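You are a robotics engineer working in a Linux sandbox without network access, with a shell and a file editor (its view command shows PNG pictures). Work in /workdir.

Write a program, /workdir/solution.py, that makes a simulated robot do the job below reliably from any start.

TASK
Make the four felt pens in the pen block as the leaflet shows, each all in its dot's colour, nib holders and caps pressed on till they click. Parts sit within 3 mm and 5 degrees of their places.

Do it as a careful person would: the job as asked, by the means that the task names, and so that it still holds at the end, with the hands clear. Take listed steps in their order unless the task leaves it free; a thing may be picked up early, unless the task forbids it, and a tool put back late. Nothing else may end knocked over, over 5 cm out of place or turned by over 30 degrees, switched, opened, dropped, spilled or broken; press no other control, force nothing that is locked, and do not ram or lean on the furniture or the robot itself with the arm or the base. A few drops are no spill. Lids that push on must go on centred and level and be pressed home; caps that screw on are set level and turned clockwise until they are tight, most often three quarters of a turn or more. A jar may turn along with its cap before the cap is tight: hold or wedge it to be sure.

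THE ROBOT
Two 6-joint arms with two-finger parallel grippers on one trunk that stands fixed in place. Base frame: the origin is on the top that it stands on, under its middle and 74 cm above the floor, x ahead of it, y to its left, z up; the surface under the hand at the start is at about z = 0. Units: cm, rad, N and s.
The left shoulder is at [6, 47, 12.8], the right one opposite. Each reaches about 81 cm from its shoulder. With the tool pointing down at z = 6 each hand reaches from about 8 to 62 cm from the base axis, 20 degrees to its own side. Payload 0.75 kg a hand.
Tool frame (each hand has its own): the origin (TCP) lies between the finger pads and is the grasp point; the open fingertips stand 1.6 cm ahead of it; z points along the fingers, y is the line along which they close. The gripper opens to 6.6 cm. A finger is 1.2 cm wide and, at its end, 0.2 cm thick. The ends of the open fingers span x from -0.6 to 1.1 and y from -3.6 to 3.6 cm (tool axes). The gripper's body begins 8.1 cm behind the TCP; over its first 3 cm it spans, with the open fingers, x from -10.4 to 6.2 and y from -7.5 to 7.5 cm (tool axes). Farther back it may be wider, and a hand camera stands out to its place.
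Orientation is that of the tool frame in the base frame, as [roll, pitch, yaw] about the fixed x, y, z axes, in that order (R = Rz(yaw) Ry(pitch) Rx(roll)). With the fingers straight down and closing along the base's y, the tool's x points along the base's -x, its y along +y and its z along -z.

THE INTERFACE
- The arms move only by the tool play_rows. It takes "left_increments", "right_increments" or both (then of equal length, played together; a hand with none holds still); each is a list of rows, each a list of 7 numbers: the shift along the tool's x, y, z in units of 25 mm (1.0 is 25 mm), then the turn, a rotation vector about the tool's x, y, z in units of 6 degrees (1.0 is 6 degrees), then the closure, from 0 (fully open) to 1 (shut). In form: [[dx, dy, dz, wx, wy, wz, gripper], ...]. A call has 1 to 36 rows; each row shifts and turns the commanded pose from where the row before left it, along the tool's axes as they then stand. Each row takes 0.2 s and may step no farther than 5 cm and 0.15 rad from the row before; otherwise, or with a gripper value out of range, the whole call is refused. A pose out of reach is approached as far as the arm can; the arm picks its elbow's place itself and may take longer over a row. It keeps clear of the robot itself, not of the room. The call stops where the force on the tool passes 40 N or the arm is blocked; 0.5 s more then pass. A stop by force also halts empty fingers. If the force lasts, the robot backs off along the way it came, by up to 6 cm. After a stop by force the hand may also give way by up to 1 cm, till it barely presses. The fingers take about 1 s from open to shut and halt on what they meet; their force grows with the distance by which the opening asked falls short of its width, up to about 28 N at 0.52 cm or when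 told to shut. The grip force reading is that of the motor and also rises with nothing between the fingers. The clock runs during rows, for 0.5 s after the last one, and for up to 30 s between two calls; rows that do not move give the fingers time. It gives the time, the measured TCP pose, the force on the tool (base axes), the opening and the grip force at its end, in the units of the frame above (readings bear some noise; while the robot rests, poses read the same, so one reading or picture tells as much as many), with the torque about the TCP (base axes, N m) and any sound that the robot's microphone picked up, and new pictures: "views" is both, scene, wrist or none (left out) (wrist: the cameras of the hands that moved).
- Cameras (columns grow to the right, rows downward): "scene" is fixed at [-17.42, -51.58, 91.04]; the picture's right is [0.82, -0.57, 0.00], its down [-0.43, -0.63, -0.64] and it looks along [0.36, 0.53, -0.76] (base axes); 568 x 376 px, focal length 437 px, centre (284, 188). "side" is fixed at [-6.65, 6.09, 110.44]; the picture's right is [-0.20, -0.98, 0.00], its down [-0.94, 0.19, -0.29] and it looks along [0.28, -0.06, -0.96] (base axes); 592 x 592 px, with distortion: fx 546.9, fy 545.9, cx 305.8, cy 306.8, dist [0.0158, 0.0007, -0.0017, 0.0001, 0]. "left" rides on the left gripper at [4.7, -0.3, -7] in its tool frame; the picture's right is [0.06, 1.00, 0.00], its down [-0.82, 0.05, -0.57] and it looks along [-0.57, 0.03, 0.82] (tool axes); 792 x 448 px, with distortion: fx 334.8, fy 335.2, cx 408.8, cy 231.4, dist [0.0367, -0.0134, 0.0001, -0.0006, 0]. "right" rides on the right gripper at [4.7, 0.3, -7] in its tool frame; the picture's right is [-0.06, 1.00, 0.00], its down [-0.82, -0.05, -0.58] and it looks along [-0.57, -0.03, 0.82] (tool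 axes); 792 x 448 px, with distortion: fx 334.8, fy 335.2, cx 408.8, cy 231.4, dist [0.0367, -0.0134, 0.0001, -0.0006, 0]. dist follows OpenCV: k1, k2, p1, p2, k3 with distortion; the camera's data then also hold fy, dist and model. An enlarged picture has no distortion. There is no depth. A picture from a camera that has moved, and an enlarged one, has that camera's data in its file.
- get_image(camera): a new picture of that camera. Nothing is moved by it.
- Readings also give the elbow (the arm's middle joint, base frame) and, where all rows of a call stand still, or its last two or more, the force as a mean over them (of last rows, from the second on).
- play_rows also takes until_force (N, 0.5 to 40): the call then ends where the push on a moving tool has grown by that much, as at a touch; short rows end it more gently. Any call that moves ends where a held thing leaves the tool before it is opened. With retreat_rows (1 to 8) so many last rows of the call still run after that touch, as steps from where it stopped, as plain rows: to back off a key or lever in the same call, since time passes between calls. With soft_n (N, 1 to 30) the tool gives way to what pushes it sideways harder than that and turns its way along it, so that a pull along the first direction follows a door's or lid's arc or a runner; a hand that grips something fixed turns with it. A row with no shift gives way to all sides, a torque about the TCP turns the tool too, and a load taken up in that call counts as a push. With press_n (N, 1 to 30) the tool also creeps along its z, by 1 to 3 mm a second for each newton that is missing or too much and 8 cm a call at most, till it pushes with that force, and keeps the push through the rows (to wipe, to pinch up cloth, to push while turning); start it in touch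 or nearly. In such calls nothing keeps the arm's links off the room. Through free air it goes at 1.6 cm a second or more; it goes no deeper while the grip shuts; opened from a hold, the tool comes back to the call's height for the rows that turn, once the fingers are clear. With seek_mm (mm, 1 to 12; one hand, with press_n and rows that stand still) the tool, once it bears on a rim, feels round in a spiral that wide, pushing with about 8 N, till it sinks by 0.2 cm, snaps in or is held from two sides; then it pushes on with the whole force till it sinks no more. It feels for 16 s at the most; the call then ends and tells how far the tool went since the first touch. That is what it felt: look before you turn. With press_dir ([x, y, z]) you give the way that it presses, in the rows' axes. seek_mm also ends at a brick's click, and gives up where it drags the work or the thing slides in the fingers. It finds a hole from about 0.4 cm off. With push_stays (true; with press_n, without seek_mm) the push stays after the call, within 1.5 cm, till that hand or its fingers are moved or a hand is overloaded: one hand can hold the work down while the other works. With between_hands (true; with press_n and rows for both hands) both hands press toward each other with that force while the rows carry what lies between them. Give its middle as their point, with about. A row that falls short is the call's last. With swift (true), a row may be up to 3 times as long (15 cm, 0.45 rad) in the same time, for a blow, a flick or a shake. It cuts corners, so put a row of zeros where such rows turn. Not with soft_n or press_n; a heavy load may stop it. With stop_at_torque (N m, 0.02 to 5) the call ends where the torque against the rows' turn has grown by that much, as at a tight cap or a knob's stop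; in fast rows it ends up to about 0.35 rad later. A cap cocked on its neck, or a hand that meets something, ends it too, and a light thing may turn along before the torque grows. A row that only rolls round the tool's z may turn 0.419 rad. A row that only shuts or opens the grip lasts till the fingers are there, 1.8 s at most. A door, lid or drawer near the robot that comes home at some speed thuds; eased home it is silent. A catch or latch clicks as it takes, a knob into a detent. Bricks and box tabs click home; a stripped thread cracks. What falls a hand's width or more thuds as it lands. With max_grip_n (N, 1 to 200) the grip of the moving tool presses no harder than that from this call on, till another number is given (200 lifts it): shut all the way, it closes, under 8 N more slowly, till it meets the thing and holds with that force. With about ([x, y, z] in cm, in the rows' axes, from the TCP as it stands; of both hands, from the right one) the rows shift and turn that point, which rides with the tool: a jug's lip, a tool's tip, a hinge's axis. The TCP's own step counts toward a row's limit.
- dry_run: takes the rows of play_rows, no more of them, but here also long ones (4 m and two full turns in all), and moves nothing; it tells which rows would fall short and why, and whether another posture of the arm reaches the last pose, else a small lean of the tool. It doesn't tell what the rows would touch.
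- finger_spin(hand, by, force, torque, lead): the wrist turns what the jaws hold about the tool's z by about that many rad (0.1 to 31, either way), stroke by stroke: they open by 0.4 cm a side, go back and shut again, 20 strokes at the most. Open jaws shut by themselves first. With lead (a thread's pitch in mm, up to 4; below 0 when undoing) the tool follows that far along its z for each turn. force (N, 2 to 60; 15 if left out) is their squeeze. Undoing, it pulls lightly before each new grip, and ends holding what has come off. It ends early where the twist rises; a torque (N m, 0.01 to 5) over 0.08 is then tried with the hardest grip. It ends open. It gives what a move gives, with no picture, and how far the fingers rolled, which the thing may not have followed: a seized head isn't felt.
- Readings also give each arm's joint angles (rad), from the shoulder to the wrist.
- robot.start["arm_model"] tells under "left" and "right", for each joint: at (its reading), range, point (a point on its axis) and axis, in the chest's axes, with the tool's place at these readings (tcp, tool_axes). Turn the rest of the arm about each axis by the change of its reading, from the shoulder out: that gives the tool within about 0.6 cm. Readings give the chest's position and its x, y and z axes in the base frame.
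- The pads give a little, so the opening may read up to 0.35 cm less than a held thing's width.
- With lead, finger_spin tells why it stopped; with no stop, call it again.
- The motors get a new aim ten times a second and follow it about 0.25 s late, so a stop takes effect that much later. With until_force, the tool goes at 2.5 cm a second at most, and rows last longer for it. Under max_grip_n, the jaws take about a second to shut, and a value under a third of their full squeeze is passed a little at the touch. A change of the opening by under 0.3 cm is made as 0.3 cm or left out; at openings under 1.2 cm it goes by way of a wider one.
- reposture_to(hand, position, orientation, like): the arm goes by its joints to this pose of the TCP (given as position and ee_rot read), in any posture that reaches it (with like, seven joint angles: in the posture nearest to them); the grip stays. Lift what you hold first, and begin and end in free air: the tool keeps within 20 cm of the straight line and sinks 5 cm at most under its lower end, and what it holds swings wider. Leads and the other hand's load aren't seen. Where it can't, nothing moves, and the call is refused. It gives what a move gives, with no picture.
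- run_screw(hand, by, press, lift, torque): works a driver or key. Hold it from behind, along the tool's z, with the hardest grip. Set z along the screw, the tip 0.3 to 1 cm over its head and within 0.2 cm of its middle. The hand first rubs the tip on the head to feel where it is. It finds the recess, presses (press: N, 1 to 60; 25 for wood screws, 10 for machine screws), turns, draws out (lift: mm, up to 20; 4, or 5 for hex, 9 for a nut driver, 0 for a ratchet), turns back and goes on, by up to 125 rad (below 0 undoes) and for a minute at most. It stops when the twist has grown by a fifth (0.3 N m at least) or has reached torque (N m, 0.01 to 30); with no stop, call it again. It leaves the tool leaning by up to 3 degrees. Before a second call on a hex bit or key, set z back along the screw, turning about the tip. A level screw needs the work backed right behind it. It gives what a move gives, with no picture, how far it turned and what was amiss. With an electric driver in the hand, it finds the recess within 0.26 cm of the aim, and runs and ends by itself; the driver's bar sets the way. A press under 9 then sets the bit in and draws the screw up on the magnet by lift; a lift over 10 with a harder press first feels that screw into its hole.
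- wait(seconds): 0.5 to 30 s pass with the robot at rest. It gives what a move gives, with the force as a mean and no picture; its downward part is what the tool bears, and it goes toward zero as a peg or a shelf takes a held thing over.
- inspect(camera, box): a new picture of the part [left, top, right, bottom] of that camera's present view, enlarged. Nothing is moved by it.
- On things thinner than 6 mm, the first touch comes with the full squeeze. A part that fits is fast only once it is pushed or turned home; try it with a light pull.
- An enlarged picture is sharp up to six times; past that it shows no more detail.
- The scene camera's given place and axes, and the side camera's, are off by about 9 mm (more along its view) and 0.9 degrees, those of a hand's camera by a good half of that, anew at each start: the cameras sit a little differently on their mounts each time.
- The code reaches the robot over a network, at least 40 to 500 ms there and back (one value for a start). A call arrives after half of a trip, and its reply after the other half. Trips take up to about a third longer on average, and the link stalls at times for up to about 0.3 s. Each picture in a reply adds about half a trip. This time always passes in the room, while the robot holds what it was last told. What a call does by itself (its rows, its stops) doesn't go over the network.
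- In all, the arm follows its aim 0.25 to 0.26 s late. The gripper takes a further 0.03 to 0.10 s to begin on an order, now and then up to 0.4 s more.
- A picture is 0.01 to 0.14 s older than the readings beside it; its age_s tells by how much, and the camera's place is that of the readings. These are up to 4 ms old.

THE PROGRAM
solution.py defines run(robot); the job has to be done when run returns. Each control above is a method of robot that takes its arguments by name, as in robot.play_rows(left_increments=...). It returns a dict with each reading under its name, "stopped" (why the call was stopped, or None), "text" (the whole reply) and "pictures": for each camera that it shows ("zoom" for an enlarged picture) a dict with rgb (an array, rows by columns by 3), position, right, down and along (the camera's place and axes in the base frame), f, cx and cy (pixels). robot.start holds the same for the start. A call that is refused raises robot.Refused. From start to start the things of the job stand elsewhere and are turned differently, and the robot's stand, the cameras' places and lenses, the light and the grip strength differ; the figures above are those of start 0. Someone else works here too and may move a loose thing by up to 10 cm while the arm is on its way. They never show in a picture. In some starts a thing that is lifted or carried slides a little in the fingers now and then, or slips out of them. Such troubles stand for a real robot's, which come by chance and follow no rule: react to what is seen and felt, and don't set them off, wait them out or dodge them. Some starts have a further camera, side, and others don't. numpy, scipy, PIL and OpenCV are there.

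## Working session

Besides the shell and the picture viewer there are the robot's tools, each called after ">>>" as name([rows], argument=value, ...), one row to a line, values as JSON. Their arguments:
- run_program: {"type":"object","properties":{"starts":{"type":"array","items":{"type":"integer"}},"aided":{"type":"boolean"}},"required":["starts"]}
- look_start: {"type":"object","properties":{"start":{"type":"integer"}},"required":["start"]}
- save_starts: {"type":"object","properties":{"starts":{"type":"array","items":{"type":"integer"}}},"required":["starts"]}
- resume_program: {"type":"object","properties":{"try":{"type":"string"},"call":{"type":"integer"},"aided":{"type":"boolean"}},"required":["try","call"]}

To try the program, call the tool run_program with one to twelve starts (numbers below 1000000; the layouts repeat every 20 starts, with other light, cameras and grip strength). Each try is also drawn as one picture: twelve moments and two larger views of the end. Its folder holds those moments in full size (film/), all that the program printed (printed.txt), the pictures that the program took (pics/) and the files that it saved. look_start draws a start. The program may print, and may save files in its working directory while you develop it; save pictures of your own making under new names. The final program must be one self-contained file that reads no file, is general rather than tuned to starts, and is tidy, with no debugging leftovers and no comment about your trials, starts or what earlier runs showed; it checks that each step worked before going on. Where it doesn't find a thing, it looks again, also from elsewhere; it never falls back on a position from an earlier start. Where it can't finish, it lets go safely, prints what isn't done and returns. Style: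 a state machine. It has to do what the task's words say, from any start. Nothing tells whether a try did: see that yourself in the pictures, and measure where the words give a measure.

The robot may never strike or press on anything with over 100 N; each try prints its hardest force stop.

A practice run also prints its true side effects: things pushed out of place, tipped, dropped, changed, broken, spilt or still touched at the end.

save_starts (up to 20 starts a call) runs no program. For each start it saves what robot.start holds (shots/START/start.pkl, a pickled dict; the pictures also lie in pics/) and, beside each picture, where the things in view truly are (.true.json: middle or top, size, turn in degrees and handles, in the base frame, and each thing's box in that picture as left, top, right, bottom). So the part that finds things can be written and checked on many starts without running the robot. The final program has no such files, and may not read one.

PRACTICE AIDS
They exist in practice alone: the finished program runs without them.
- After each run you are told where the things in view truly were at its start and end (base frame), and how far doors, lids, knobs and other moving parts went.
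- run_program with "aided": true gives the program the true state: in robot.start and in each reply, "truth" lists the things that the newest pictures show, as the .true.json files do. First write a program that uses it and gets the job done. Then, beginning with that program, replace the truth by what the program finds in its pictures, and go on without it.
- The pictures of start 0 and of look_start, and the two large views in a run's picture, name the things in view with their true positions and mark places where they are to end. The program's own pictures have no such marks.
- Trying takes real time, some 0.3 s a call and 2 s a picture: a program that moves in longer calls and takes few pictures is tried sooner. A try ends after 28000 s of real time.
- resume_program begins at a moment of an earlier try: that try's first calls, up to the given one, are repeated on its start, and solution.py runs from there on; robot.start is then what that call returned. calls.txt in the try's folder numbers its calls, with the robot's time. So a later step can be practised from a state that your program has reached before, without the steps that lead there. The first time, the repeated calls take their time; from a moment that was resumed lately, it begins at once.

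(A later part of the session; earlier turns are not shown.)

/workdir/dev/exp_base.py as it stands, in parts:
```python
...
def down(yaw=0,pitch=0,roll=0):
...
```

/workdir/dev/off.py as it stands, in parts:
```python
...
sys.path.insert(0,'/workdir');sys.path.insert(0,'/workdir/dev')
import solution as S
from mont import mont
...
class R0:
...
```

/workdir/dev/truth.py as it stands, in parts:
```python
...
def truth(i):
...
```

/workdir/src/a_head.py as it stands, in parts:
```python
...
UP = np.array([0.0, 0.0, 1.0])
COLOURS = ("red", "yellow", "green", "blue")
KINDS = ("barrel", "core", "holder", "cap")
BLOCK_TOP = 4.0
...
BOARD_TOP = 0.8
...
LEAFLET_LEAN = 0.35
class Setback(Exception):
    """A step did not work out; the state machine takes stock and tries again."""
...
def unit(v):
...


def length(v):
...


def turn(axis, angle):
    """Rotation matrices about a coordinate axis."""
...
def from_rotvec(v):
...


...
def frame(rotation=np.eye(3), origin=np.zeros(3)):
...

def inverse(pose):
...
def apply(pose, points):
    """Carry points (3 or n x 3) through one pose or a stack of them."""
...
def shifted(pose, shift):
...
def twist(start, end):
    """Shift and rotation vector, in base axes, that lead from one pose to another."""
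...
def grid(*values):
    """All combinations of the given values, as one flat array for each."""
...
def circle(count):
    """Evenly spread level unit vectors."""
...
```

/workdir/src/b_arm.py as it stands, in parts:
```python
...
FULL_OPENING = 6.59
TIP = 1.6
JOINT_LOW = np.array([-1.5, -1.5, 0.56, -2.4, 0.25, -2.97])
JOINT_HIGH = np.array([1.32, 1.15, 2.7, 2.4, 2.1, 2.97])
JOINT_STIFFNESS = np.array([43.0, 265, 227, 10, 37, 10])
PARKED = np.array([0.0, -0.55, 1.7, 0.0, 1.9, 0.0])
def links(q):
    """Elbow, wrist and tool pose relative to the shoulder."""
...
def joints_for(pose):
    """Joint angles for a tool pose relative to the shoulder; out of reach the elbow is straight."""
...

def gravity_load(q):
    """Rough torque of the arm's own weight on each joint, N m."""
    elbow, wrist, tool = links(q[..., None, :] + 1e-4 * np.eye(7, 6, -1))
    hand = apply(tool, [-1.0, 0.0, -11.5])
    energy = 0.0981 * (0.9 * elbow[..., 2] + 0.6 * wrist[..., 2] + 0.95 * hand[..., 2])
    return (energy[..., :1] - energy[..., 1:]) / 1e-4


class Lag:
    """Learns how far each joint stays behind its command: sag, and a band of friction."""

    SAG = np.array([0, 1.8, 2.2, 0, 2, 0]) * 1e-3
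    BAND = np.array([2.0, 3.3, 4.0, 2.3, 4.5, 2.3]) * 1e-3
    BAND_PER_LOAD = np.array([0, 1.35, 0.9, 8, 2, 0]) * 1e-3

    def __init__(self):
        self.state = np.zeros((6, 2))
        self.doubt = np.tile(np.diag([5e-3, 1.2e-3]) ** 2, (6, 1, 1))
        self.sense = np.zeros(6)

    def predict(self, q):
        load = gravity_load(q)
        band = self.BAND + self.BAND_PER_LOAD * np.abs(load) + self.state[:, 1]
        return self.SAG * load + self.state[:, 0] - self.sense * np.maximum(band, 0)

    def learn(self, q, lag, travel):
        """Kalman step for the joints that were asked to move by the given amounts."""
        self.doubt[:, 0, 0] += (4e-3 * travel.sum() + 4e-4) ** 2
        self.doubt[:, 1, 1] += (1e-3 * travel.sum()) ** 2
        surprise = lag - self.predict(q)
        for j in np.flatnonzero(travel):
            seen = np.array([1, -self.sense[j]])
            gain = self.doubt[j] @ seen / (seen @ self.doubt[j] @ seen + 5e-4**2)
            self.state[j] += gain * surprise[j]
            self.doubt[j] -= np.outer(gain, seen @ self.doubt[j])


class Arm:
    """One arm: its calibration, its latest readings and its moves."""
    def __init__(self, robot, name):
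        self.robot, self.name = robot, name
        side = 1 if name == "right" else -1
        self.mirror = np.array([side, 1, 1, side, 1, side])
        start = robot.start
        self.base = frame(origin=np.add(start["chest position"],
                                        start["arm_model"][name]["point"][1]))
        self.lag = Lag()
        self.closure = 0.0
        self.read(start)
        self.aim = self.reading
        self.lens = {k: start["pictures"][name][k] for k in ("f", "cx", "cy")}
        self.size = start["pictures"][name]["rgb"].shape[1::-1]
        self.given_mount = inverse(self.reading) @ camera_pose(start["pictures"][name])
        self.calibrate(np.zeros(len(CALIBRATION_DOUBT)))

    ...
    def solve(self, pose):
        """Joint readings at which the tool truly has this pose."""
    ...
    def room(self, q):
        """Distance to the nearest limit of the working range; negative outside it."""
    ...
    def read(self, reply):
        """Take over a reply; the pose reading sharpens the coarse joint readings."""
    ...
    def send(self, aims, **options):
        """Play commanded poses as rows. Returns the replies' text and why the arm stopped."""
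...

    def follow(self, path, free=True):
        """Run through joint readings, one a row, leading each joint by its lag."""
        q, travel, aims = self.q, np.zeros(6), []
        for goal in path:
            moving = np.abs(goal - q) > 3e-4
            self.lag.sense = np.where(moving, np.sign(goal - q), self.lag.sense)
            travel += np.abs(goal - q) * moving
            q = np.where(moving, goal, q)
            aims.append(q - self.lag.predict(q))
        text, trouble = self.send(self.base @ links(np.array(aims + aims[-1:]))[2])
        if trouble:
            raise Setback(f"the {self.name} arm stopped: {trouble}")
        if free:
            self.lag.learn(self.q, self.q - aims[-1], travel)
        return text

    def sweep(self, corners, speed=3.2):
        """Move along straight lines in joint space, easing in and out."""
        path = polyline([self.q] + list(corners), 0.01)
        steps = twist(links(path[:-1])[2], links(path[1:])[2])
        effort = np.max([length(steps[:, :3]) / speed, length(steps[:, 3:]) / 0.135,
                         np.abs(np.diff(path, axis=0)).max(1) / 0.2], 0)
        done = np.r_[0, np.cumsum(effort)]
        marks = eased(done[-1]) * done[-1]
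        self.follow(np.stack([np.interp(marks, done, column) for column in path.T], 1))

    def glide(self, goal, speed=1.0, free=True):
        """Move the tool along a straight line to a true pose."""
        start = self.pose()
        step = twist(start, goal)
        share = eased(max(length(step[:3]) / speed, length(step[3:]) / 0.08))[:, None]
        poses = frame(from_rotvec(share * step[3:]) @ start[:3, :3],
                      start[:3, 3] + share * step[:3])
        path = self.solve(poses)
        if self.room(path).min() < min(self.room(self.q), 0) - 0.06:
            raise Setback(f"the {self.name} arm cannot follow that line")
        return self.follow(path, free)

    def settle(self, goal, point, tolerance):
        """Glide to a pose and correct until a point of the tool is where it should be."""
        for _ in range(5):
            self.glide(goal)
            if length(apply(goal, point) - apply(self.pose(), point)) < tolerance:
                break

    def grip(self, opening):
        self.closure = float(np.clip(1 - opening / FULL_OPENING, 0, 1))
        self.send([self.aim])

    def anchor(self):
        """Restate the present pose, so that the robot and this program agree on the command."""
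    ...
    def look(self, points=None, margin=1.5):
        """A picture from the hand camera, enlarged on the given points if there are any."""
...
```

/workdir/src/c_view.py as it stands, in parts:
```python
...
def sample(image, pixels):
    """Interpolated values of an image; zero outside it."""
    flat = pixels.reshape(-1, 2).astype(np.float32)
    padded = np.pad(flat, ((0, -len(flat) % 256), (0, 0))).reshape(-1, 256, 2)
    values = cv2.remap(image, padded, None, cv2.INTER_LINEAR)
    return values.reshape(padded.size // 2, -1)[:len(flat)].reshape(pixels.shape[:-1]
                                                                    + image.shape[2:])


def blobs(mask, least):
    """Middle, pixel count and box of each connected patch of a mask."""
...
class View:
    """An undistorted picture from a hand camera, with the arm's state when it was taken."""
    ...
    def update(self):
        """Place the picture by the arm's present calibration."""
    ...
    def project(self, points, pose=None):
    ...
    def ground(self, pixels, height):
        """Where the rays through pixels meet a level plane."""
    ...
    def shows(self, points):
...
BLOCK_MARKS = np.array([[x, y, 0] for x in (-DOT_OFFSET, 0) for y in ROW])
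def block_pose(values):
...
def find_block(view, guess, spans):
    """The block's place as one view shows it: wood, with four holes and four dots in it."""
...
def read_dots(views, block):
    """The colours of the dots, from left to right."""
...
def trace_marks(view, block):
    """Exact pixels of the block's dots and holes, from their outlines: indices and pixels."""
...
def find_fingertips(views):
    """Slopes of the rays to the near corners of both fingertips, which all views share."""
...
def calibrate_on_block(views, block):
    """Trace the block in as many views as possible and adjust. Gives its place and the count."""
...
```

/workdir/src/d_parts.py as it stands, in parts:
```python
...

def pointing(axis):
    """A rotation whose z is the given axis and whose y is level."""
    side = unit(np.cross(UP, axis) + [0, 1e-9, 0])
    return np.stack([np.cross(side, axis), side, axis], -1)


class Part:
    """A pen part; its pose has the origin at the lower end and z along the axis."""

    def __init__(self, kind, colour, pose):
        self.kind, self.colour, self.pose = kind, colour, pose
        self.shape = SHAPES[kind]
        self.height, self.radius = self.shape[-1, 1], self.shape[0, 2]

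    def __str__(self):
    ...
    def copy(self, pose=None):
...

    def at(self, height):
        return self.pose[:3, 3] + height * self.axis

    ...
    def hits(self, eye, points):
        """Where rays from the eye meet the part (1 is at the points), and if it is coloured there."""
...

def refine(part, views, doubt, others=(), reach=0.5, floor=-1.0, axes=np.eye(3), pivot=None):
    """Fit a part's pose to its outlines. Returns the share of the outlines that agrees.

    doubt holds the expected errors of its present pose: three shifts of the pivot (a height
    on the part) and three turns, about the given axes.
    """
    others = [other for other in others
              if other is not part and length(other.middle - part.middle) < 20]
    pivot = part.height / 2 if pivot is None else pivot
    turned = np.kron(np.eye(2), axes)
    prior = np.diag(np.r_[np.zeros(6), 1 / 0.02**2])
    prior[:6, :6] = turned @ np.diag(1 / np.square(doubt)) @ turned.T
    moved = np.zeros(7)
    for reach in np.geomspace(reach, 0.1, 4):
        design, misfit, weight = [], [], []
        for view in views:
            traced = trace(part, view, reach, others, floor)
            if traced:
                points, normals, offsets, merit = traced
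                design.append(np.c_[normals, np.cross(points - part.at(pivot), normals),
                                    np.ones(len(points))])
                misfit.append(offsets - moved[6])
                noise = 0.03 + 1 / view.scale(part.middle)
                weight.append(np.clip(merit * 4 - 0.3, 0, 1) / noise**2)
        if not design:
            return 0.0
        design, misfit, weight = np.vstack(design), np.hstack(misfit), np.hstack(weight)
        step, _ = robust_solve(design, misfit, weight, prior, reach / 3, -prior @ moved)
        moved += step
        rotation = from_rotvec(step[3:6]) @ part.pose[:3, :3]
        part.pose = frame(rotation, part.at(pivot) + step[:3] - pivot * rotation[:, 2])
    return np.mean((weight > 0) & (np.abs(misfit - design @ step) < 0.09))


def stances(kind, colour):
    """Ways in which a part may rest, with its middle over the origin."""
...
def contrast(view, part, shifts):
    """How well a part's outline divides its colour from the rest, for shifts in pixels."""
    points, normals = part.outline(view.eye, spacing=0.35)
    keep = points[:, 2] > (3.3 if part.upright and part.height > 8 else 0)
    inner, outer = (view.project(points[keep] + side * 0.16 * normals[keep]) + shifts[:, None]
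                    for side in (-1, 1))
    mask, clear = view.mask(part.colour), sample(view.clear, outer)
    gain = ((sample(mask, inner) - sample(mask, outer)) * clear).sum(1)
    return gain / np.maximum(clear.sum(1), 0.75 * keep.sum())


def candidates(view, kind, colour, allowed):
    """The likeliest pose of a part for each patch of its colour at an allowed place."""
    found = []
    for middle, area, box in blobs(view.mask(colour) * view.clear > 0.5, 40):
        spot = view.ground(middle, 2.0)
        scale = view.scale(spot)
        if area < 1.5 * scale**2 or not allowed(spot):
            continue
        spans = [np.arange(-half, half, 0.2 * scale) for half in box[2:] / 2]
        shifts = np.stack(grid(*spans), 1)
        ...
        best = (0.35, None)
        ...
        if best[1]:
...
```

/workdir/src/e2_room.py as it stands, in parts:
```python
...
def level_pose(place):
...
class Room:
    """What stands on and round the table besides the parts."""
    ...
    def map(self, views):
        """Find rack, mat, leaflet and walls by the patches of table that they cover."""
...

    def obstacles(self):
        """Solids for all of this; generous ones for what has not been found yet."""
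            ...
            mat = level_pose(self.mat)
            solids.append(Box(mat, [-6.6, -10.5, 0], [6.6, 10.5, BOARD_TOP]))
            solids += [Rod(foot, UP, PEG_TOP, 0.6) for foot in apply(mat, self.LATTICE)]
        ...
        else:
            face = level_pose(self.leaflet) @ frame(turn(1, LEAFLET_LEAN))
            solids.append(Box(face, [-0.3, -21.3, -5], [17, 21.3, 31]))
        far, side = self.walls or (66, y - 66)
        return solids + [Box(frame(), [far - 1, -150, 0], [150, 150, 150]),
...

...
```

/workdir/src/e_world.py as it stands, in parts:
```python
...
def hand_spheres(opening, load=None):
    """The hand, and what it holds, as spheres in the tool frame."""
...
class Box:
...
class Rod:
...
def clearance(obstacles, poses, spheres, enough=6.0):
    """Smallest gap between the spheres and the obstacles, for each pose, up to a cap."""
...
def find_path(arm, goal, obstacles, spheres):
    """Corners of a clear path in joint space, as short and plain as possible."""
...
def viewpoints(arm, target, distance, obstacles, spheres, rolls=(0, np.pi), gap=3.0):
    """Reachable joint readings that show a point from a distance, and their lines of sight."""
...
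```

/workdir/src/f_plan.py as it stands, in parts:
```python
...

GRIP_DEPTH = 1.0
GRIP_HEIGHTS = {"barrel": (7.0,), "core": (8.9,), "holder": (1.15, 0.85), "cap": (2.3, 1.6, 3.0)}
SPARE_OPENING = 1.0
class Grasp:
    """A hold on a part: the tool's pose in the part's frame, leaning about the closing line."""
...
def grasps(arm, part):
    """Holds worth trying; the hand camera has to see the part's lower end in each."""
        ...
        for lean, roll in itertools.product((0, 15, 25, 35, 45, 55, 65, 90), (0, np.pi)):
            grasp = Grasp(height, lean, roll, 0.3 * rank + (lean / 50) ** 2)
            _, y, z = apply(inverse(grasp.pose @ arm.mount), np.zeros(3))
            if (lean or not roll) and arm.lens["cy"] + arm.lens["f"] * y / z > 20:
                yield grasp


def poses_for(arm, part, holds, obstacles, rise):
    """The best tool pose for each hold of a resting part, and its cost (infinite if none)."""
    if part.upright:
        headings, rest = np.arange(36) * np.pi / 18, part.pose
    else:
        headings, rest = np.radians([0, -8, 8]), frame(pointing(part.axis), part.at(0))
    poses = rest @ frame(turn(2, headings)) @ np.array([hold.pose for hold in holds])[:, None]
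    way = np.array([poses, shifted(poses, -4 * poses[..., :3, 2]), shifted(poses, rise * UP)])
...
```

```bash
cd /workdir; python3 - <<'E'
s=open('src/b_arm.py').read()
# lag: realistic noise, lead only joints that really have to move, optional push
s=s.replace('''    BAND_PER_LOAD = np.array([0, 1.35, 0.9, 8, 2, 0]) * 1e-3
''','''    BAND_PER_LOAD = np.array([0, 1.35, 0.9, 8, 2, 0]) * 1e-3
    SCATTER = np.array([1.6, 2.2, 2.5, 8, 3, 8]) * 1e-3
''').replace("seen @ self.doubt[j] @ seen + 5e-4**2","seen @ self.doubt[j] @ seen + self.SCATTER[j] ** 2")
a=s.index('    def follow');b=s.index('    def sweep')
s=s[:a]+'''    def follow(self, path, force=None):
        """Run through joint readings, one a row, leading each joint by its lag.

        With a force (N, downward) the command also leads by as much as the joints will yield.
        """
        q, travel, aims = self.q, np.zeros(6), []
        self.lag.sense = np.zeros(6)
        for goal, push in zip(path, np.linspace(self.force, force or 0, len(path) + 1)[1:]):
            moving = np.abs(goal - q) > 8e-4
            self.lag.sense = np.where(moving, np.sign(goal - q), self.lag.sense)
            travel += np.abs(goal - q) * moving
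            q = np.where(moving, goal, q)
            aims.append(goal - self.lag.predict(goal) + push * give(goal))
        self.force = force or 0
        text, trouble = self.send(self.base @ links(np.array(aims + aims[-1:]))[2])
        if trouble:
            raise Setback(f"the {self.name} arm stopped: {trouble}")
        if force is None:
            self.lag.learn(self.q, self.q - aims[-1], travel)
        return text

'''+s[b:]
s=s.replace("def glide(self, goal, speed=1.0, free=True):","def glide(self, goal, speed=1.0, force=None):").replace("return self.follow(path, free)","return self.follow(path, force)")
s=s.replace("        self.closure = 0.0\n","        self.closure = self.force = 0.0\n        self.fingertips = None\n")
s=s.replace('''def gravity_load(q):''','''def give(q):
    """How far each joint yields for each newton with which the fingertips push down."""
    _, _, tools = links(q + 1e-5 * np.eye(7, 6, -1))
    heights = apply(tools, [0, 0, GRIP_DEPTH])[:, 2]
    return (heights[0] - heights[1:]) / 1e-3 / JOINT_STIFFNESS


def gravity_load(q):''')
a=s.index('    def settle');b=s.index('    def grip')
s=s[:a]+'''    def settle(self, goal, point, tolerance):
        """Glide to a pose and correct until a point of the tool is there, within a box."""
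        for _ in range(6):
            self.glide(goal)
            if length((apply(goal, point) - apply(self.pose(), point)) / tolerance) < 1:
                break

'''+s[b:]
s=s.replace("TIP = 1.6\n","TIP = 1.6\nGRIP_DEPTH = 1.0\n")
open('src/b_arm.py','w').write(s)

s=open('src/f_plan.py').read()
s=s.replace("GRIP_DEPTH = 1.0\n","")
s=s.replace('''    if part.upright:
        headings, rest = np.arange(36) * np.pi / 18, part.pose
    else:
        headings, rest = np.radians([0, -8, 8]), frame(pointing(part.axis), part.at(0))
    poses = rest @ frame''','''    headings = np.radians(np.arange(0, 360, 10) if part.upright else [0, -8, 8])
    poses = part.pose @ frame''')
s=s.replace("grasp = Grasp(height, lean, roll, 0.3 * rank + (lean / 50) ** 2)","""grasp = Grasp(height, lean, roll, 0.3 * rank + (lean / 50) ** 2)
            eye = apply(grasp.pose, arm.mount[:3, 3])
            grasp.cost += 2.5 * (1 - unit(eye)[2])""")
open('src/f_plan.py','w').write(s)

s=open('src/d_parts.py').read()
a=s.index('def pointing');b=s.index('class Part')
s=s[:a]+s[b:]
s=s.replace('''    def at(self, height):''','''    def flipped(self):
        """The part end for end, with its coloured length in the same place."""
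        coloured = self.shape[self.shape[:, 4] > 0, 1].max()
        return self.copy(self.pose @ frame(turn(0, np.pi), coloured * UP))

    def at(self, height):''')
s=s.replace("floor=-1.0, axes=np.eye(3), pivot=None):","floor=-1.0, pivot=None):")
s=s.replace('''    on the part) and three turns, about the given axes.''','''    on the part) and two turns, in the part's own axes.''')
s=s.replace('''    turned = np.kron(np.eye(2), axes)''','''    turned = np.kron(np.eye(2), part.pose[:3, :3])''').replace("np.diag(1 / np.square(doubt))","np.diag(1 / np.r_[doubt, 1e-3] ** 2)").replace("np.r_[np.zeros(6), 1 / 0.02**2]","np.r_[np.zeros(6), 1 / 0.008**2]")
s=s.replace('''        design, misfit, weight = [], [], []
''','''        design, misfit, weight, slack = [], [], [], []
''').replace('''                noise = 0.03 + 1 / view.scale(part.middle)
                weight.append(np.clip(merit * 4 - 0.3, 0, 1) / noise**2)
''','''                noise = 0.01 + 0.4 / view.scale(part.middle)
                weight.append(np.clip(merit * 4 - 0.3, 0, 1) * 0.2 / noise**2)
                slack.append(np.full(len(points), 3.5 * noise))
''').replace("np.abs(misfit - design @ step) < 0.09","np.abs(misfit - design @ step) < np.hstack(slack)")
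s=s.replace("    for reach in np.geomspace(reach, 0.1, 4):","    for reach in np.geomspace(reach, 0.12, 4):")
a=s.index('def candidates')
s=s[:a]+'''def candidates(view, colour, kinds, known, allowed):
    """The likeliest poses, standing and lying, for each new patch of a colour in a view."""
    mask = np.uint8(view.mask(colour) * view.clear > 0.5)
    for part in known:
        if part.colour == colour and view.shows(part.ends).any():
            rims = np.vstack([end + (part.radius + 0.3) * circle(8) @ part.pose[:3, :3].T
                              for end in part.ends])
            cv2.fillConvexPoly(mask, cv2.convexHull(np.int32(view.project(rims))), 0)
    for middle, area, box in blobs(mask, 40):
        spot = view.ground(middle, 2.0)
        scale = view.scale(spot)
        if area < 1.5 * scale**2 or length(spot - view.eye) > 65 or not allowed(view, middle):
            continue
        shifts = np.stack(grid(*[np.arange(-half, half, 0.22 * scale) for half in box[2:] / 2]), 1)
        shifts = np.vstack([[0, 0], shifts[sample(mask, middle + shifts) > 0]])
        best = {}
        for part in itertools.chain(*[stances(kind, colour) for kind in kinds]):
            height = part.middle[2]
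            part.pose = shifted(part.pose, view.ground(middle, height) - part.middle)
            scores = contrast(view, part, shifts)
            if scores.max() > best.get((part.kind, part.upright), (0.4,))[0]:
                spot = view.ground(middle + shifts[scores.argmax()], height)
                part.pose = shifted(part.pose, spot - part.middle)
                best[part.kind, part.upright] = scores.max(), part
        yield from (part for _, part in best.values())


def whiteness(cap, views):
    """How white the views are where this pose would have the cap's closed end."""
    values = []
    for view in views:
        toward = view.eye - cap.middle
        spot = cap.at(3.95) + 0.7 * unit(toward - (toward @ cap.axis) * cap.axis)
        if view.shows(spot):
            values.append(sample(view.rgb, view.project(spot)).min())
    return np.mean(values or [0])


def sunk(part):
    """Height below which a part is hidden, if it stands in the rack or the block."""
    return BLOCK_TOP + 0.2 if part.upright and part.height > 8 else 0.0


def confirm(part, views, others):
    """Fit a candidate to all views that show its place; gives it and how well it agrees."""
    views = [view for view in views
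             if view.shows(part.middle) and length(part.middle - view.eye) < 60]
    doubt = (0.5, 0.5, 0.5, 0.02, 0.02) if part.upright else (0.6, 0.5, 0.5, 0.25, 0.1)
    agreement = refine(part, views, doubt, others, 0.6, sunk(part))
    if part.kind == "cap" and whiteness(part.flipped(), views) > whiteness(part, views) + 10:
        part = part.flipped()
        agreement = refine(part, views, doubt, others)
    return part, agreement * (len(views) > 1)
'''
s=s.replace("keep = points[:, 2] > (3.3 if part.upright and part.height > 8 else 0)","keep = points[:, 2] > sunk(part)")
open('src/d_parts.py','w').write(s)
E
cat > src/g_job.py <<'E'


# ---------------------------------------------------------------- the job

# Where to look from: arm, place relative to the block, distance and line of sight.
STATIONS = [("left", (0, 31), 34, (0.4, 0.2, -1)), ("left", (0, 31), 34, (-0.1, -0.3, -1)),
            ("left", (14, 12), 34, (0.5, -0.1, -1)),
            ("right", (14, -12), 36, (0.4, 0.1, -1)), ("right", (-8, -20), 36, (0, 0, -1)),
            ("right", (0, -34), 32, (0.3, 0.2, -1)), ("right", (0, -42), 36, (-0.1, 0, -1)),
            ("right", (18, -38), 36, (0.4, 0, -1)),
            ("left", (0, 35), 30, (0.5, -0.3, -1)), ("left", (-12, 10), 34, (0, -0.3, -1)),
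            ("right", (8, -55), 36, (0.2, -0.3, -1)), ("right", (22, -50), 36, (0.5, -0.2, -1)),
            ("right", (-12, -5), 34, (0, 0.3, -1)), ("right", (8, 0), 30, (0, 0.3, -1)),
            ("right", (22, -25), 34, (0.3, 0.3, -1)), ("right", (-8, -45), 34, (-0.3, 0, -1)),
            ("left", (0, 22), 32, (0.1, -0.5, -1)), ("left", (15, 35), 36, (0.3, 0, -1))]
FIRST_STATIONS = 8

# Height of each part's lower end over the barrel's, and of the rim that it first has to pass.
SEAT = {"barrel": 0.0, "core": 0.2, "holder": 8.1, "cap": 9.68}
MOUTH = {"barrel": 3.0, "core": 8.9, "holder": 10.0, "cap": 12.58}
BARREL_FOOT = 1.0


class Job:
    def __init__(self, robot):
        self.arms = {name: Arm(robot, name) for name in ("left", "right")}
        self.room = Room(self.arms.values())
        self.dots = None
        self.views = []
        self.loose, self.seated = {}, {}
        self.arm = self.part = self.hold = self.in_hand = None

    # ---- moving about

    def parts(self):
        return list(self.loose.values()) + list(self.seated.values())

    def obstacles(self, arm, without=()):
        other, = (other for other in self.arms.values() if other is not arm)
        hand = other.pose(PARKED)
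        return (self.room.obstacles() + [Rod(hand[:3, 3], -hand[:3, 2], 25, 12)]
                + [part for part in self.parts() if part not in without])

    def spheres(self, arm):
        if self.in_hand is None or arm is not self.arm:
            return hand_spheres(arm.opening)
        load = self.part.spheres()
        return hand_spheres(arm.opening, np.c_[apply(self.in_hand, load[:, :3]), load[:, 3]])

    def travel(self, arm, goal):
        """Take an arm to joint readings along a clear path, the other arm waiting at its side."""
        for other in self.arms.values():
            if other is not arm and goal is not PARKED and np.abs(other.q - PARKED).max() > 0.1:
                self.travel(other, PARKED)
        path = find_path(arm, goal, self.obstacles(arm), self.spheres(arm))
        if path is None:
            raise Setback(f"the {arm.name} arm has no clear path")
        arm.sweep(path)

    def look_at(self, arm, target, distance, sight):
        q, lines = viewpoints(arm, np.array(target, float), distance, self.obstacles(arm),
                              self.spheres(arm))
        if not len(q):
            return None
        cost = (np.arccos(np.clip(lines @ unit(np.array(sight, float)), -1, 1))
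                + 0.06 * np.abs(q - arm.q).sum(1) + 0.08 * np.abs(q[:, 3]))
        self.travel(arm, q[np.argmin(cost)])
        self.views.append(arm.look())
        return self.views[-1]

    def visit(self, station):
        name, place, distance, sight = station
        self.look_at(self.arms[name], np.r_[self.room.block[:2] + place, 2], distance, sight)

    # ---- states

    def prepare(self):
        """Raise both arms and find the block."""
        for arm in self.arms.values():
            arm.sweep([np.r_[arm.q[0], PARKED[1:3], arm.q[3:]], PARKED])
            arm.anchor()
        for name, y in (("left", -2), ("right", -8), ("left", 8), ("right", -18)):
            view = self.look_at(self.arms[name], [30, y, 4], 37, [0.4, 0, -1])
            self.room.block = view and find_block(view, (30, -5, 0), (14, 26, 0.3))
            if self.room.block is not None:
                return self.calibrate
        raise Setback("the pen block is not to be seen")

    def calibrate(self):
        """Look at the block from many sides to learn where hands and cameras truly are."""
        views = []
        for arm in self.arms.values():
            target = apply(block_pose(self.room.block), [-1.2, 0, 0])
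            q, lines = viewpoints(arm, target, 26, self.obstacles(arm), self.spheres(arm),
                                  np.arange(8) * np.pi / 4, 4.0)
            q = q[(lines[:, 2] < -0.7) & (np.abs(q[:, 3]) < 1.8)]
            chosen = [q[np.argmin(np.abs(q[:, 3:] - [0, 1.2, 0]).sum(1))]]
            while len(chosen) < 8:
                apart = length((q[:, None] - np.array(chosen)) * [2, 1.5, 1.5, 1, 1, 0.5]).min(1)
                chosen.append(q[np.argmax(apart)])
            own = []
            while chosen:
                self.travel(arm, chosen.pop(np.argmin([np.abs(c - arm.q).max() for c in chosen])))
                own.append(arm.look())
            arm.fingertips = find_fingertips(own)
            views += own
        for _ in range(3):
            self.room.block, count = calibrate_on_block(views, self.room.block)
        if count < 11:
            raise Setback("the arms could not be calibrated")
        self.views += views
        for view in self.views:
            view.update()
        self.dots = read_dots(views, self.room.block)
        return self.survey

    def missing(self):
        return [key for key in itertools.product(KINDS, COLOURS)
                if key not in self.loose and key not in self.seated]

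    def allowed(self, view, pixel):
        """Whether a patch of colour may be a part, rather than a dot or a print on the leaflet."""
        dots = apply(block_pose(self.room.block), BLOCK_MARKS[:4])
        if length(dots - view.ground(pixel, BLOCK_TOP)).min() < 0.7:
            return False
        line = np.linspace(view.eye, view.ground(pixel, 2.0), 30)
        return self.room.leaflet is None or self.room.leaflet_solid().distance(line).min() > 0

    def search(self, views):
        """Look for the missing parts in some views, and check them against all."""
        for view, colour in itertools.product(views, COLOURS):
            kinds = [kind for kind in KINDS if (kind, colour) in self.missing()]
            found = [confirm(part, self.views, self.parts())
                     for part in candidates(view, colour, kinds, self.parts(), self.allowed)]
            for part, agreement in sorted(found, key=lambda pair: -pair[1]):
                apart = all(other.distance(part.middle) > 0.3 for other in self.parts())
                if agreement > 0.62 and apart and (part.kind, colour) in self.missing():
                    self.loose[part.kind, colour] = part

    def survey(self):
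        """Look over the table until the fixtures and all parts are found."""
        for station in sorted(STATIONS[:FIRST_STATIONS], key=lambda s: s[0] == "left"):
            self.visit(station)
        self.room.map(self.views)
        self.search(self.views[::-1])
        for station in STATIONS[FIRST_STATIONS:]:
            if self.missing():
                self.visit(station)
                self.search(self.views[-1:])
        return self.choose

    def pen(self, colour):
        """Pose of the barrel in its hole, as it stands or is to stand."""
        if ("barrel", colour) in self.seated:
            return self.seated["barrel", colour].pose
        hole = apply(block_pose(self.room.block), BLOCK_MARKS[4 + self.dots.index(colour)])
        return frame(origin=hole - MOUTH["barrel"] * UP)

    def seat(self, part):
        return part.copy(self.pen(part.colour) @ frame(origin=SEAT[part.kind] * UP))

    def own_pen(self, part):
        return [other for other in self.seated.values() if other.colour == part.colour]

    def plan(self, part):
        """Cheapest way to carry a part straight to its seat: cost, arm, hold and both tool poses."""
        plans = []
        for arm in self.arms.values():
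            holds = list(grasps(arm, part))
            picks, costs = poses_for(arm, part, holds, self.obstacles(arm, [part]), 4.0)
            if np.isfinite(costs).any():
                obstacles = self.obstacles(arm, [part] + self.own_pen(part))
                places, more = poses_for(arm, self.seat(part), holds, obstacles,
                                         MOUTH[part.kind] - SEAT[part.kind] + 1.5)
                costs += more + [hold.cost for hold in holds]
                best = np.argmin(costs)
                plans.append((costs[best], arm, holds[best], picks[best], places[best]))
        return min(plans, key=lambda plan: plan[0], default=(np.inf,))

    def choose(self):
        """Take the next part in the leaflet's order, the pens farthest from its arm first."""
        for kind in KINDS:
            for colour in self.dots[::-1] if kind in ("barrel", "core") else self.dots:
                if (kind, colour) in self.loose:
                    self.part = self.loose[kind, colour]
                    cost, *plan = self.plan(self.part)
                    if not np.isfinite(cost):
                        print("no plan for", self.part)
                        del self.loose[kind, colour]
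                        continue
                    self.arm, self.hold, self.pick_pose, self.place_pose = plan
                    return self.pick
        return None

    def pick(self):
        """Measure the part from two distances, grip it and lift it."""
        arm, part = self.arm, self.part
        grip = inverse(part.pose) @ self.pick_pose
        doubt = (0.4, 0.4, 0.15, 0.03, 0.03) if part.upright else (0.15, 0.4, 0.4, 0.1, 0.06)
        known, views = part.pose, []
        for back in (6.0, 2.5):
            pose = part.pose @ grip @ frame(origin=-back * UP)
            if views:
                arm.grip(2 * part.radius + SPARE_OPENING)
                arm.glide(pose)
            else:
                self.travel(arm, arm.solve(pose))
            views.append(arm.look(part.ends))
            part.pose = known
            agreement = refine(part, views, doubt, self.parts(), 0.6, sunk(part))
            note("pick", part, agreement, part.middle - part.copy(known).middle, part.axis)
            if agreement < 0.5:
                raise Setback(f"the {part} is not where it was")
        arm.settle(part.pose @ grip, GRIP_DEPTH * UP, 0.12)
        before = arm.pose()
        arm.grip(0.0)
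        arm.send([arm.aim] * 2)
        note("grip", arm.opening, twist(part.pose @ grip, before)[:3], twist(before, arm.pose())[:3])
        if abs(arm.opening + 0.17 - 2 * part.radius) > 0.4:
            raise Setback(f"the {part} is not in the fingers")
        self.in_hand = frame(inverse(grip)[:3, :3], (inverse(before) @ part.pose)[:3, 3])
        self.in_hand[1, 3] = 0
        del self.loose[part.kind, part.colour]
        arm.glide(shifted(arm.pose(), 4.0 * (part.axis if part.upright else UP)), force=0)
        return self.place

    def measure_held(self, view, doubt):
        held = self.part.copy(view.tool @ self.in_hand)
        agreement = refine(held, [view], doubt, (), 0.5, pivot=self.hold.height)
        change = twist(inverse(self.in_hand) @ self.in_hand, inverse(self.in_hand) @ inverse(view.tool) @ held.pose)
        note("held", agreement, change)
        self.in_hand = inverse(view.tool) @ held.pose
        return held

    def over(self, pen, height):
        """Tool pose that holds the part's lower end on the pen's axis, at a height."""
        planned = self.place_pose @ self.in_hand
        tilt = np.cross(planned[:3, 2], pen[:3, 2])
        wanted = frame(from_rotvec(tilt) @ planned[:3, :3], apply(pen, height * UP))
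        return wanted @ inverse(self.in_hand)

    def lookouts(self, pen, mouth):
        """Two tool poses beside a pen from which the camera sees its mouth past the held part."""
        arm, part = self.arm, self.part
        offsets = np.vstack([radius * circle(12) for radius in (2.0, 3.0, 4.0)])
        poses = shifted(self.over(pen, mouth + 1.5), offsets)
        ring = apply(pen, 1.2 * circle(12) + (mouth - 1.0 * (part.kind != "barrel")) * UP)
        merit = -0.05 * length(offsets)
        for index, pose in enumerate(poses):
            camera = pose @ arm.mount
            local = apply(inverse(camera), ring)
            rows = arm.lens["cy"] + arm.lens["f"] * local[:, 1] / local[:, 2]
            free = np.isinf(part.copy(pose @ self.in_hand).hits(camera[:3, 3], ring)[0])
            merit[index] += np.mean(free & (rows > 15) & (rows < 175))
        merit[clearance(self.obstacles(arm), poses, self.spheres(arm)) < 0.7] -= 5
        merit[arm.room(arm.solve(poses)) < 0.0] -= 5
        first = np.argmax(merit)
        second = np.argmax(merit + 0.15 * np.minimum(length(offsets - offsets[first]), 4))
        note("lookouts", offsets[first], merit[first], offsets[second], merit[second])
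        return poses[first], poses[second]

    def measure_pen(self, views, pen, held):
        if self.part.kind == "barrel":
            block, shifts = block_pose(self.room.block), []
            for view in views:
                indices, pixels = trace_marks(view, block)
                if indices:
                    shifts.append(view.ground(pixels, block[2, 3]) - apply(block, BLOCK_MARKS[indices]))
            note("marks", *shifts)
            return shifted(pen, np.vstack(shifts).mean(0)) if shifts else pen
        barrel = self.seated["barrel", self.part.colour].copy()
        top = barrel if self.part.kind != "cap" else self.seated["holder", self.part.colour].copy()
        others = [part for part in self.parts() if (part.kind, part.colour) != (top.kind, top.colour)]
        before = top.pose
        agreement = refine(top, views, (0.3, 0.3, 0.15, 0.02, 0.02), others, 0.5, BLOCK_TOP + 0.2,
                           pivot=top.height if top is barrel else 1.0)
        note("pen", agreement, twist(before, top.pose))
        return top.pose @ frame(origin=-SEAT[top.kind] * UP)

    def place(self):
        """Measure the held part and its pen, and feed the part in."""
        arm, part = self.arm, self.part
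        pen, mouth = self.pen(part.colour), MOUTH[part.kind]
        views = []
        for pose in self.lookouts(pen, mouth):
            if views:
                arm.glide(pose)
            else:
                self.travel(arm, arm.solve(pose))
            ends = apply(arm.pose() @ self.in_hand, [[0, 0, 0], [0, 0, part.height]])
            views.append(arm.look(np.vstack([ends, apply(pen, [[0, 0, mouth], [0, 0, mouth - 3]])])))
            held = self.measure_held(views[-1], (0.1, 0.05, 0.3, 0.02, 0.08))
        pen = self.measure_pen(views, pen, held)
        arm.glide(self.over(pen, mouth + 1.5))
        tip = self.in_hand[:3, 3]
        rim = {"holder": 8.9, "cap": 10.6}.get(part.kind, mouth)
        for attempt in range(6):
            arm.settle(self.over(pen, rim + 0.4), tip, (0.07, 0.07, 0.25))
            note("above", apply(inverse(pen), apply(arm.pose(), tip)) - rim * UP)
            if attempt == 0:
                arm.look(apply(pen, [[0, 0, rim]]))
            text = arm.glide(self.over(pen, rim - 0.8), 0.3, force=0)
            reached = apply(inverse(pen), apply(arm.pose(), tip)) - rim * UP
            note("down", reached, text if "click" in text else "")
            if reached[2] < -0.4:
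                break
            arm.look(apply(pen, [[0, 0, rim]]))
        goal = SEAT[part.kind] + (1.0 if part.kind == "core" else 0.0)
        arm.glide(self.over(pen, goal), 0.7, force=0)
        note("seat", apply(inverse(pen), apply(arm.pose(), tip)) - goal * UP)
        if part.kind in ("holder", "cap"):
            for force in (3, 7, 12, 17, 22, 28):
                text = arm.follow(np.tile(arm.solve(self.over(pen, goal)), (4, 1)), force)
                note("press", force, apply(inverse(pen), apply(arm.pose(), tip)) - goal * UP, arm.opening, text[text.find("force"):][:60], "click" in text and text[text.find("click") - 60:][:120])
                if "click" in text:
                    break
            arm.follow(np.tile(arm.q, (3, 1)), 0)
        arm.grip(2 * part.radius + SPARE_OPENING)
        self.in_hand = None
        self.seated[part.kind, part.colour] = part.copy(pen @ frame(origin=SEAT[part.kind] * UP))
        arm.glide(arm.pose() @ frame(origin=-4 * UP))
        arm.look(self.seated[part.kind, part.colour].ends)
        arm.grip(FULL_OPENING)
        return self.choose

    def run(self):
        state = self.prepare
        while state:
            state = state()
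        for arm in self.arms.values():
            self.travel(arm, PARKED)


def run(robot):
    job = Job(robot)
    try:
        job.run()
    except Setback as setback:
        print(setback)
    finally:
        dump(job)
E
python3 - <<'E'
s=open('/workdir/src/e2_room.py').read()
s=s.replace('''            face = level_pose(self.leaflet) @ frame(turn(1, LEAFLET_LEAN))
            solids.append(Box(face, [-0.3, -21.3, -5], [17, 21.3, 31]))
''','''            solids.append(self.leaflet_solid())
''').replace('''    def obstacles(self):''','''    def leaflet_solid(self):
        face = level_pose(self.leaflet) @ frame(turn(1, LEAFLET_LEAN))
        return Box(face, [-0.3, -21.3, -5], [17, 21.3, 31])

    def obstacles(self):''').replace("[-6.6, -10.5, 0], [6.6, 10.5, BOARD_TOP]","[-7, -10.7, 0], [7, 10.7, BOARD_TOP]")
open('/workdir/src/e2_room.py','w').write(s)
E
cat > src/z_debug.py <<'E'


# ---- development aids
import pickle, time
np.set_printoptions(precision=2, suppress=True, linewidth=200, floatmode='fixed')
VIEWS, MOVES, NOTES, JOB = [], [], open('notes.txt', 'w'), []
def note(*words):
    print('v%d' % (len(VIEWS) - 1), *[('%.2f' % w if isinstance(w, (float, np.floating)) else w) for w in words], file=NOTES, flush=True)
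_view_init = View.__init__
def _init(self, arm, picture):
    _view_init(self, arm, picture)
    j = JOB[0]
    VIEWS.append(dict(name=arm.name, q=arm.q.copy(), opening=arm.opening, tag=STATE[0],
                      picture={k: v for k, v in picture.items() if k != 'rgb'},
                      parts=[(p.kind, p.colour, p.pose) for p in j.parts()], in_hand=j.in_hand,
                      part=j.part and (j.part.kind, j.part.colour)))
View.__init__ = _init
_send = Arm.send
def _send2(self, aims, **options):
    q0 = self.q
    out = _send(self, aims, **options)
    MOVES.append(dict(name=self.name, q0=q0, q=self.q, aims=joints_for(inverse(self.base) @ np.array(aims)), sense=self.lag.sense.copy(), state=self.lag.state.copy(), out=out, v=len(VIEWS)))
    if out[1]: note('STOP', out[1])
    return out
Arm.send = _send2
STATE = ['']
def _wrap(name):
    f = getattr(Job, name)
    def g(self):
        STATE[0] = name
        if not JOB: JOB.append(self)
        note('==', name, self.part if name not in ('choose', 'survey') else '', 'cpu %.0f' % time.process_time(),
             '%s lean %d roll %d h %.1f' % (self.arm.name, self.hold.lean, self.hold.roll, self.hold.height) if name == 'pick' else '')
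        return f(self)
    setattr(Job, name, g)
for _n in ('prepare', 'calibrate', 'survey', 'choose', 'pick', 'place', 'press', 'check', 'lay_down', 'recover', 'finish'):
    if hasattr(Job, _n): _wrap(_n)
def dump(job):
    r = job.room
    pickle.dump(dict(views=VIEWS, block=r.block, room=(r.rack, r.mat, r.leaflet, r.walls), moves=MOVES,
                     cal=[a.calibration for a in job.arms.values()], start=dict(job.arms['left'].robot.start)), open('log.pkl', 'wb'))
    note('cpu', time.process_time())
E
cat > dev/b.sh <<'E'
#!/bin/bash
/workdir/dev/mk.sh a_head.py b_arm.py c_view.py d_parts.py e_world.py e2_room.py f_plan.py g_job.py z_debug.py
E
chmod +x dev/b.sh; dev/b.sh
cat > dev/t9.py <<'E'
from off import *
import time
np.set_printoptions(precision=2,suppress=True,linewidth=200)
name={'barrel':'pen barrel','core':'ink core','holder':'nib holder','cap':'jumbo cap'}
for run in sys.argv[1:]:
    st=int(run.split('start')[1]);T=truth(st%20)
    L,arms,V=load('/workdir/runs/'+run)
    J=S.Job(R0(L['start']));J.room.block=L['block'];J.views=[v for v in V if v.tag in('cal','survey','calibrate','prepare')];t=time.time();J.room.map(J.views)
    cf=S.confirm;AG={}
    def cf2(*a):
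        r=cf(*a);AG[id(r[0])]=r[1];ALL.append(r);return r
    ALL=[];S.confirm=cf2
    J.search([v for v in J.views[::-1]]);S.confirm=cf
    print(run,'%.1fs'%(time.time()-t),'missing',J.missing(),'best rejected',sorted([round(float(a),2) for p,a in ALL if T.get(p.colour+' '+name[p.kind]) and S.length(p.middle-T[p.colour+' '+name[p.kind]]['centre'])>1.5])[-4:])
    print('   ',' '.join('%s%s %.2f/%.1f'%(p.colour[0],p.kind[:2],AG[id(p)],S.length(p.middle-T[p.colour+' '+name[p.kind]]['centre'])) for p in J.parts()))
E
sed -i 's/^import solution as S/import os;os.chdir("\/tmp")\nimport solution as S\nS.View.__init__=getattr(S,"_view_init",S.View.__init__)/' dev/off.py
cd dev; python3 t9.py 009_start0 009_start6 009_start13 009_start31 008_start19
```

```text
1533 ../solution.pyTraceback (most recent call last):
  File "/workdir/dev/t9.py", line 13, in <module>
    J.search([v for v in J.views[::-1]]);S.confirm=cf
    ~~~~~~~~^^^^^^^^^^^^^^^^^^^^^^^^^^^^
  File "/workdir/solution.py", line 1283, in search
    found = [confirm(part, self.views, self.parts())
             ~~~~~~~^^^^^^^^^^^^^^^^^^^^^^^^^^^^^^^^
  File "/workdir/dev/t9.py", line 11, in cf2
    r=cf(*a);AG[id(r[0])]=r[1];ALL.append(r);return r
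  File "/workdir/solution.py", line 889, in confirm
    agreement = refine(part, views, doubt, others, 0.6, sunk(part))
  File "/workdir/solution.py", line 800, in refine
    traced = trace(part, view, reach, others, floor)
  File "/workdir/solution.py", line 773, in trace
    keep = view.shows(points) & (points[:, 2] > floor)
           ~~~~~~~~~~^^^^^^^^
  File "/workdir/solution.py", line 472, in shows
    return sample(self.clear, self.project(points)) > 0
           ~~~~~~^^^^^^^^^^^^^^^^^^^^^^^^^^^^^^^^^^
  File "/workdir/solution.py", line 410, in sample
    values = cv2.remap(image, padded, None, cv2.INTER_LINEAR)
cv2.error: OpenCV(4.12.0) /io/opencv/modules/imgproc/src/imgwarp.cpp:1703: error: (-215:Assertion failed) !_map1.empty() in function 'remap'
```

```bash
cd /workdir; sed -i 's/((0, -len(flat) % 256), (0, 0))/((0, 256 - len(flat) % 256), (0, 0))/' src/c_view.py; dev/b.sh; cd dev; python3 t9.py 009_start0 009_start6 009_start13 009_start31 008_start19
```

```text
1533 ../solution.py
009_start0 6.3s missing [] best rejected [0.74, 0.77, 0.81, 0.88]
    rho 0.99/0.4 yca 0.88/0.4 bca 0.97/0.4 yho 0.99/0.4 gho 0.99/0.4 rca 0.98/0.4 bho 0.95/0.4 yco 0.98/0.4 gba 0.99/0.4 bco 0.97/0.5 rba 0.90/0.6 rco 1.00/0.7 yba 0.74/0.6 gco 0.83/0.6 bba 0.77/0.5 gca 0.72/0.4
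009_start6 5.6s missing [] best rejected [0.68, 0.69, 0.79, 0.89]
    rho 0.98/0.8 yho 0.98/0.7 yca 0.80/0.6 gca 0.97/0.7 gho 0.93/0.8 bho 1.00/0.7 rca 0.93/0.6 bca 0.82/0.6 rba 0.83/0.5 yco 0.99/0.4 gba 0.96/0.4 bco 0.92/0.4 rco 0.99/0.4 yba 0.77/0.5 bba 0.99/0.4 gco 0.88/0.6
009_start13 4.8s missing [] best rejected [0.58, 0.58, 0.7, 0.8]
    rho 0.92/0.5 yho 0.98/0.5 yca 0.64/0.6 gho 0.96/0.5 gca 0.82/0.5 rca 0.97/0.5 bho 0.96/0.6 bca 0.94/0.5 rco 0.96/0.4 yco 1.00/0.4 bco 1.00/0.3 rba 1.00/0.3 gba 0.99/0.4 yba 0.95/0.5 gco 0.92/0.3 bba 0.93/0.4
009_start31 5.5s missing [] best rejected [0.79, 0.83, 0.86, 0.88]
    rca 0.99/0.4 rho 0.99/0.3 bho 0.98/0.6 yca 0.99/0.2 yho 0.98/0.4 gho 0.94/0.4 bca 0.89/0.1 rba 0.83/0.2 yco 0.90/0.2 gba 0.89/0.2 gca 0.68/0.3 rco 0.96/0.3 yba 0.78/0.3 gco 0.83/0.3 bco 0.93/0.3 bba 0.88/0.3
008_start19 5.5s missing [('holder', 'blue'), ('cap', 'blue')] best rejected [0.75, 0.75, 0.79, 0.79]
    rho 0.95/1.0 yho 0.95/0.7 yca 0.94/0.9 gho 0.98/0.9 gca 0.72/0.8 rca 0.84/0.8 yco 0.95/0.5 gba 0.92/0.6 bco 0.91/0.6 rco 0.92/0.8 rba 0.91/0.7 bba 0.91/0.9 yba 0.82/0.9 gco 0.85/0.6
```

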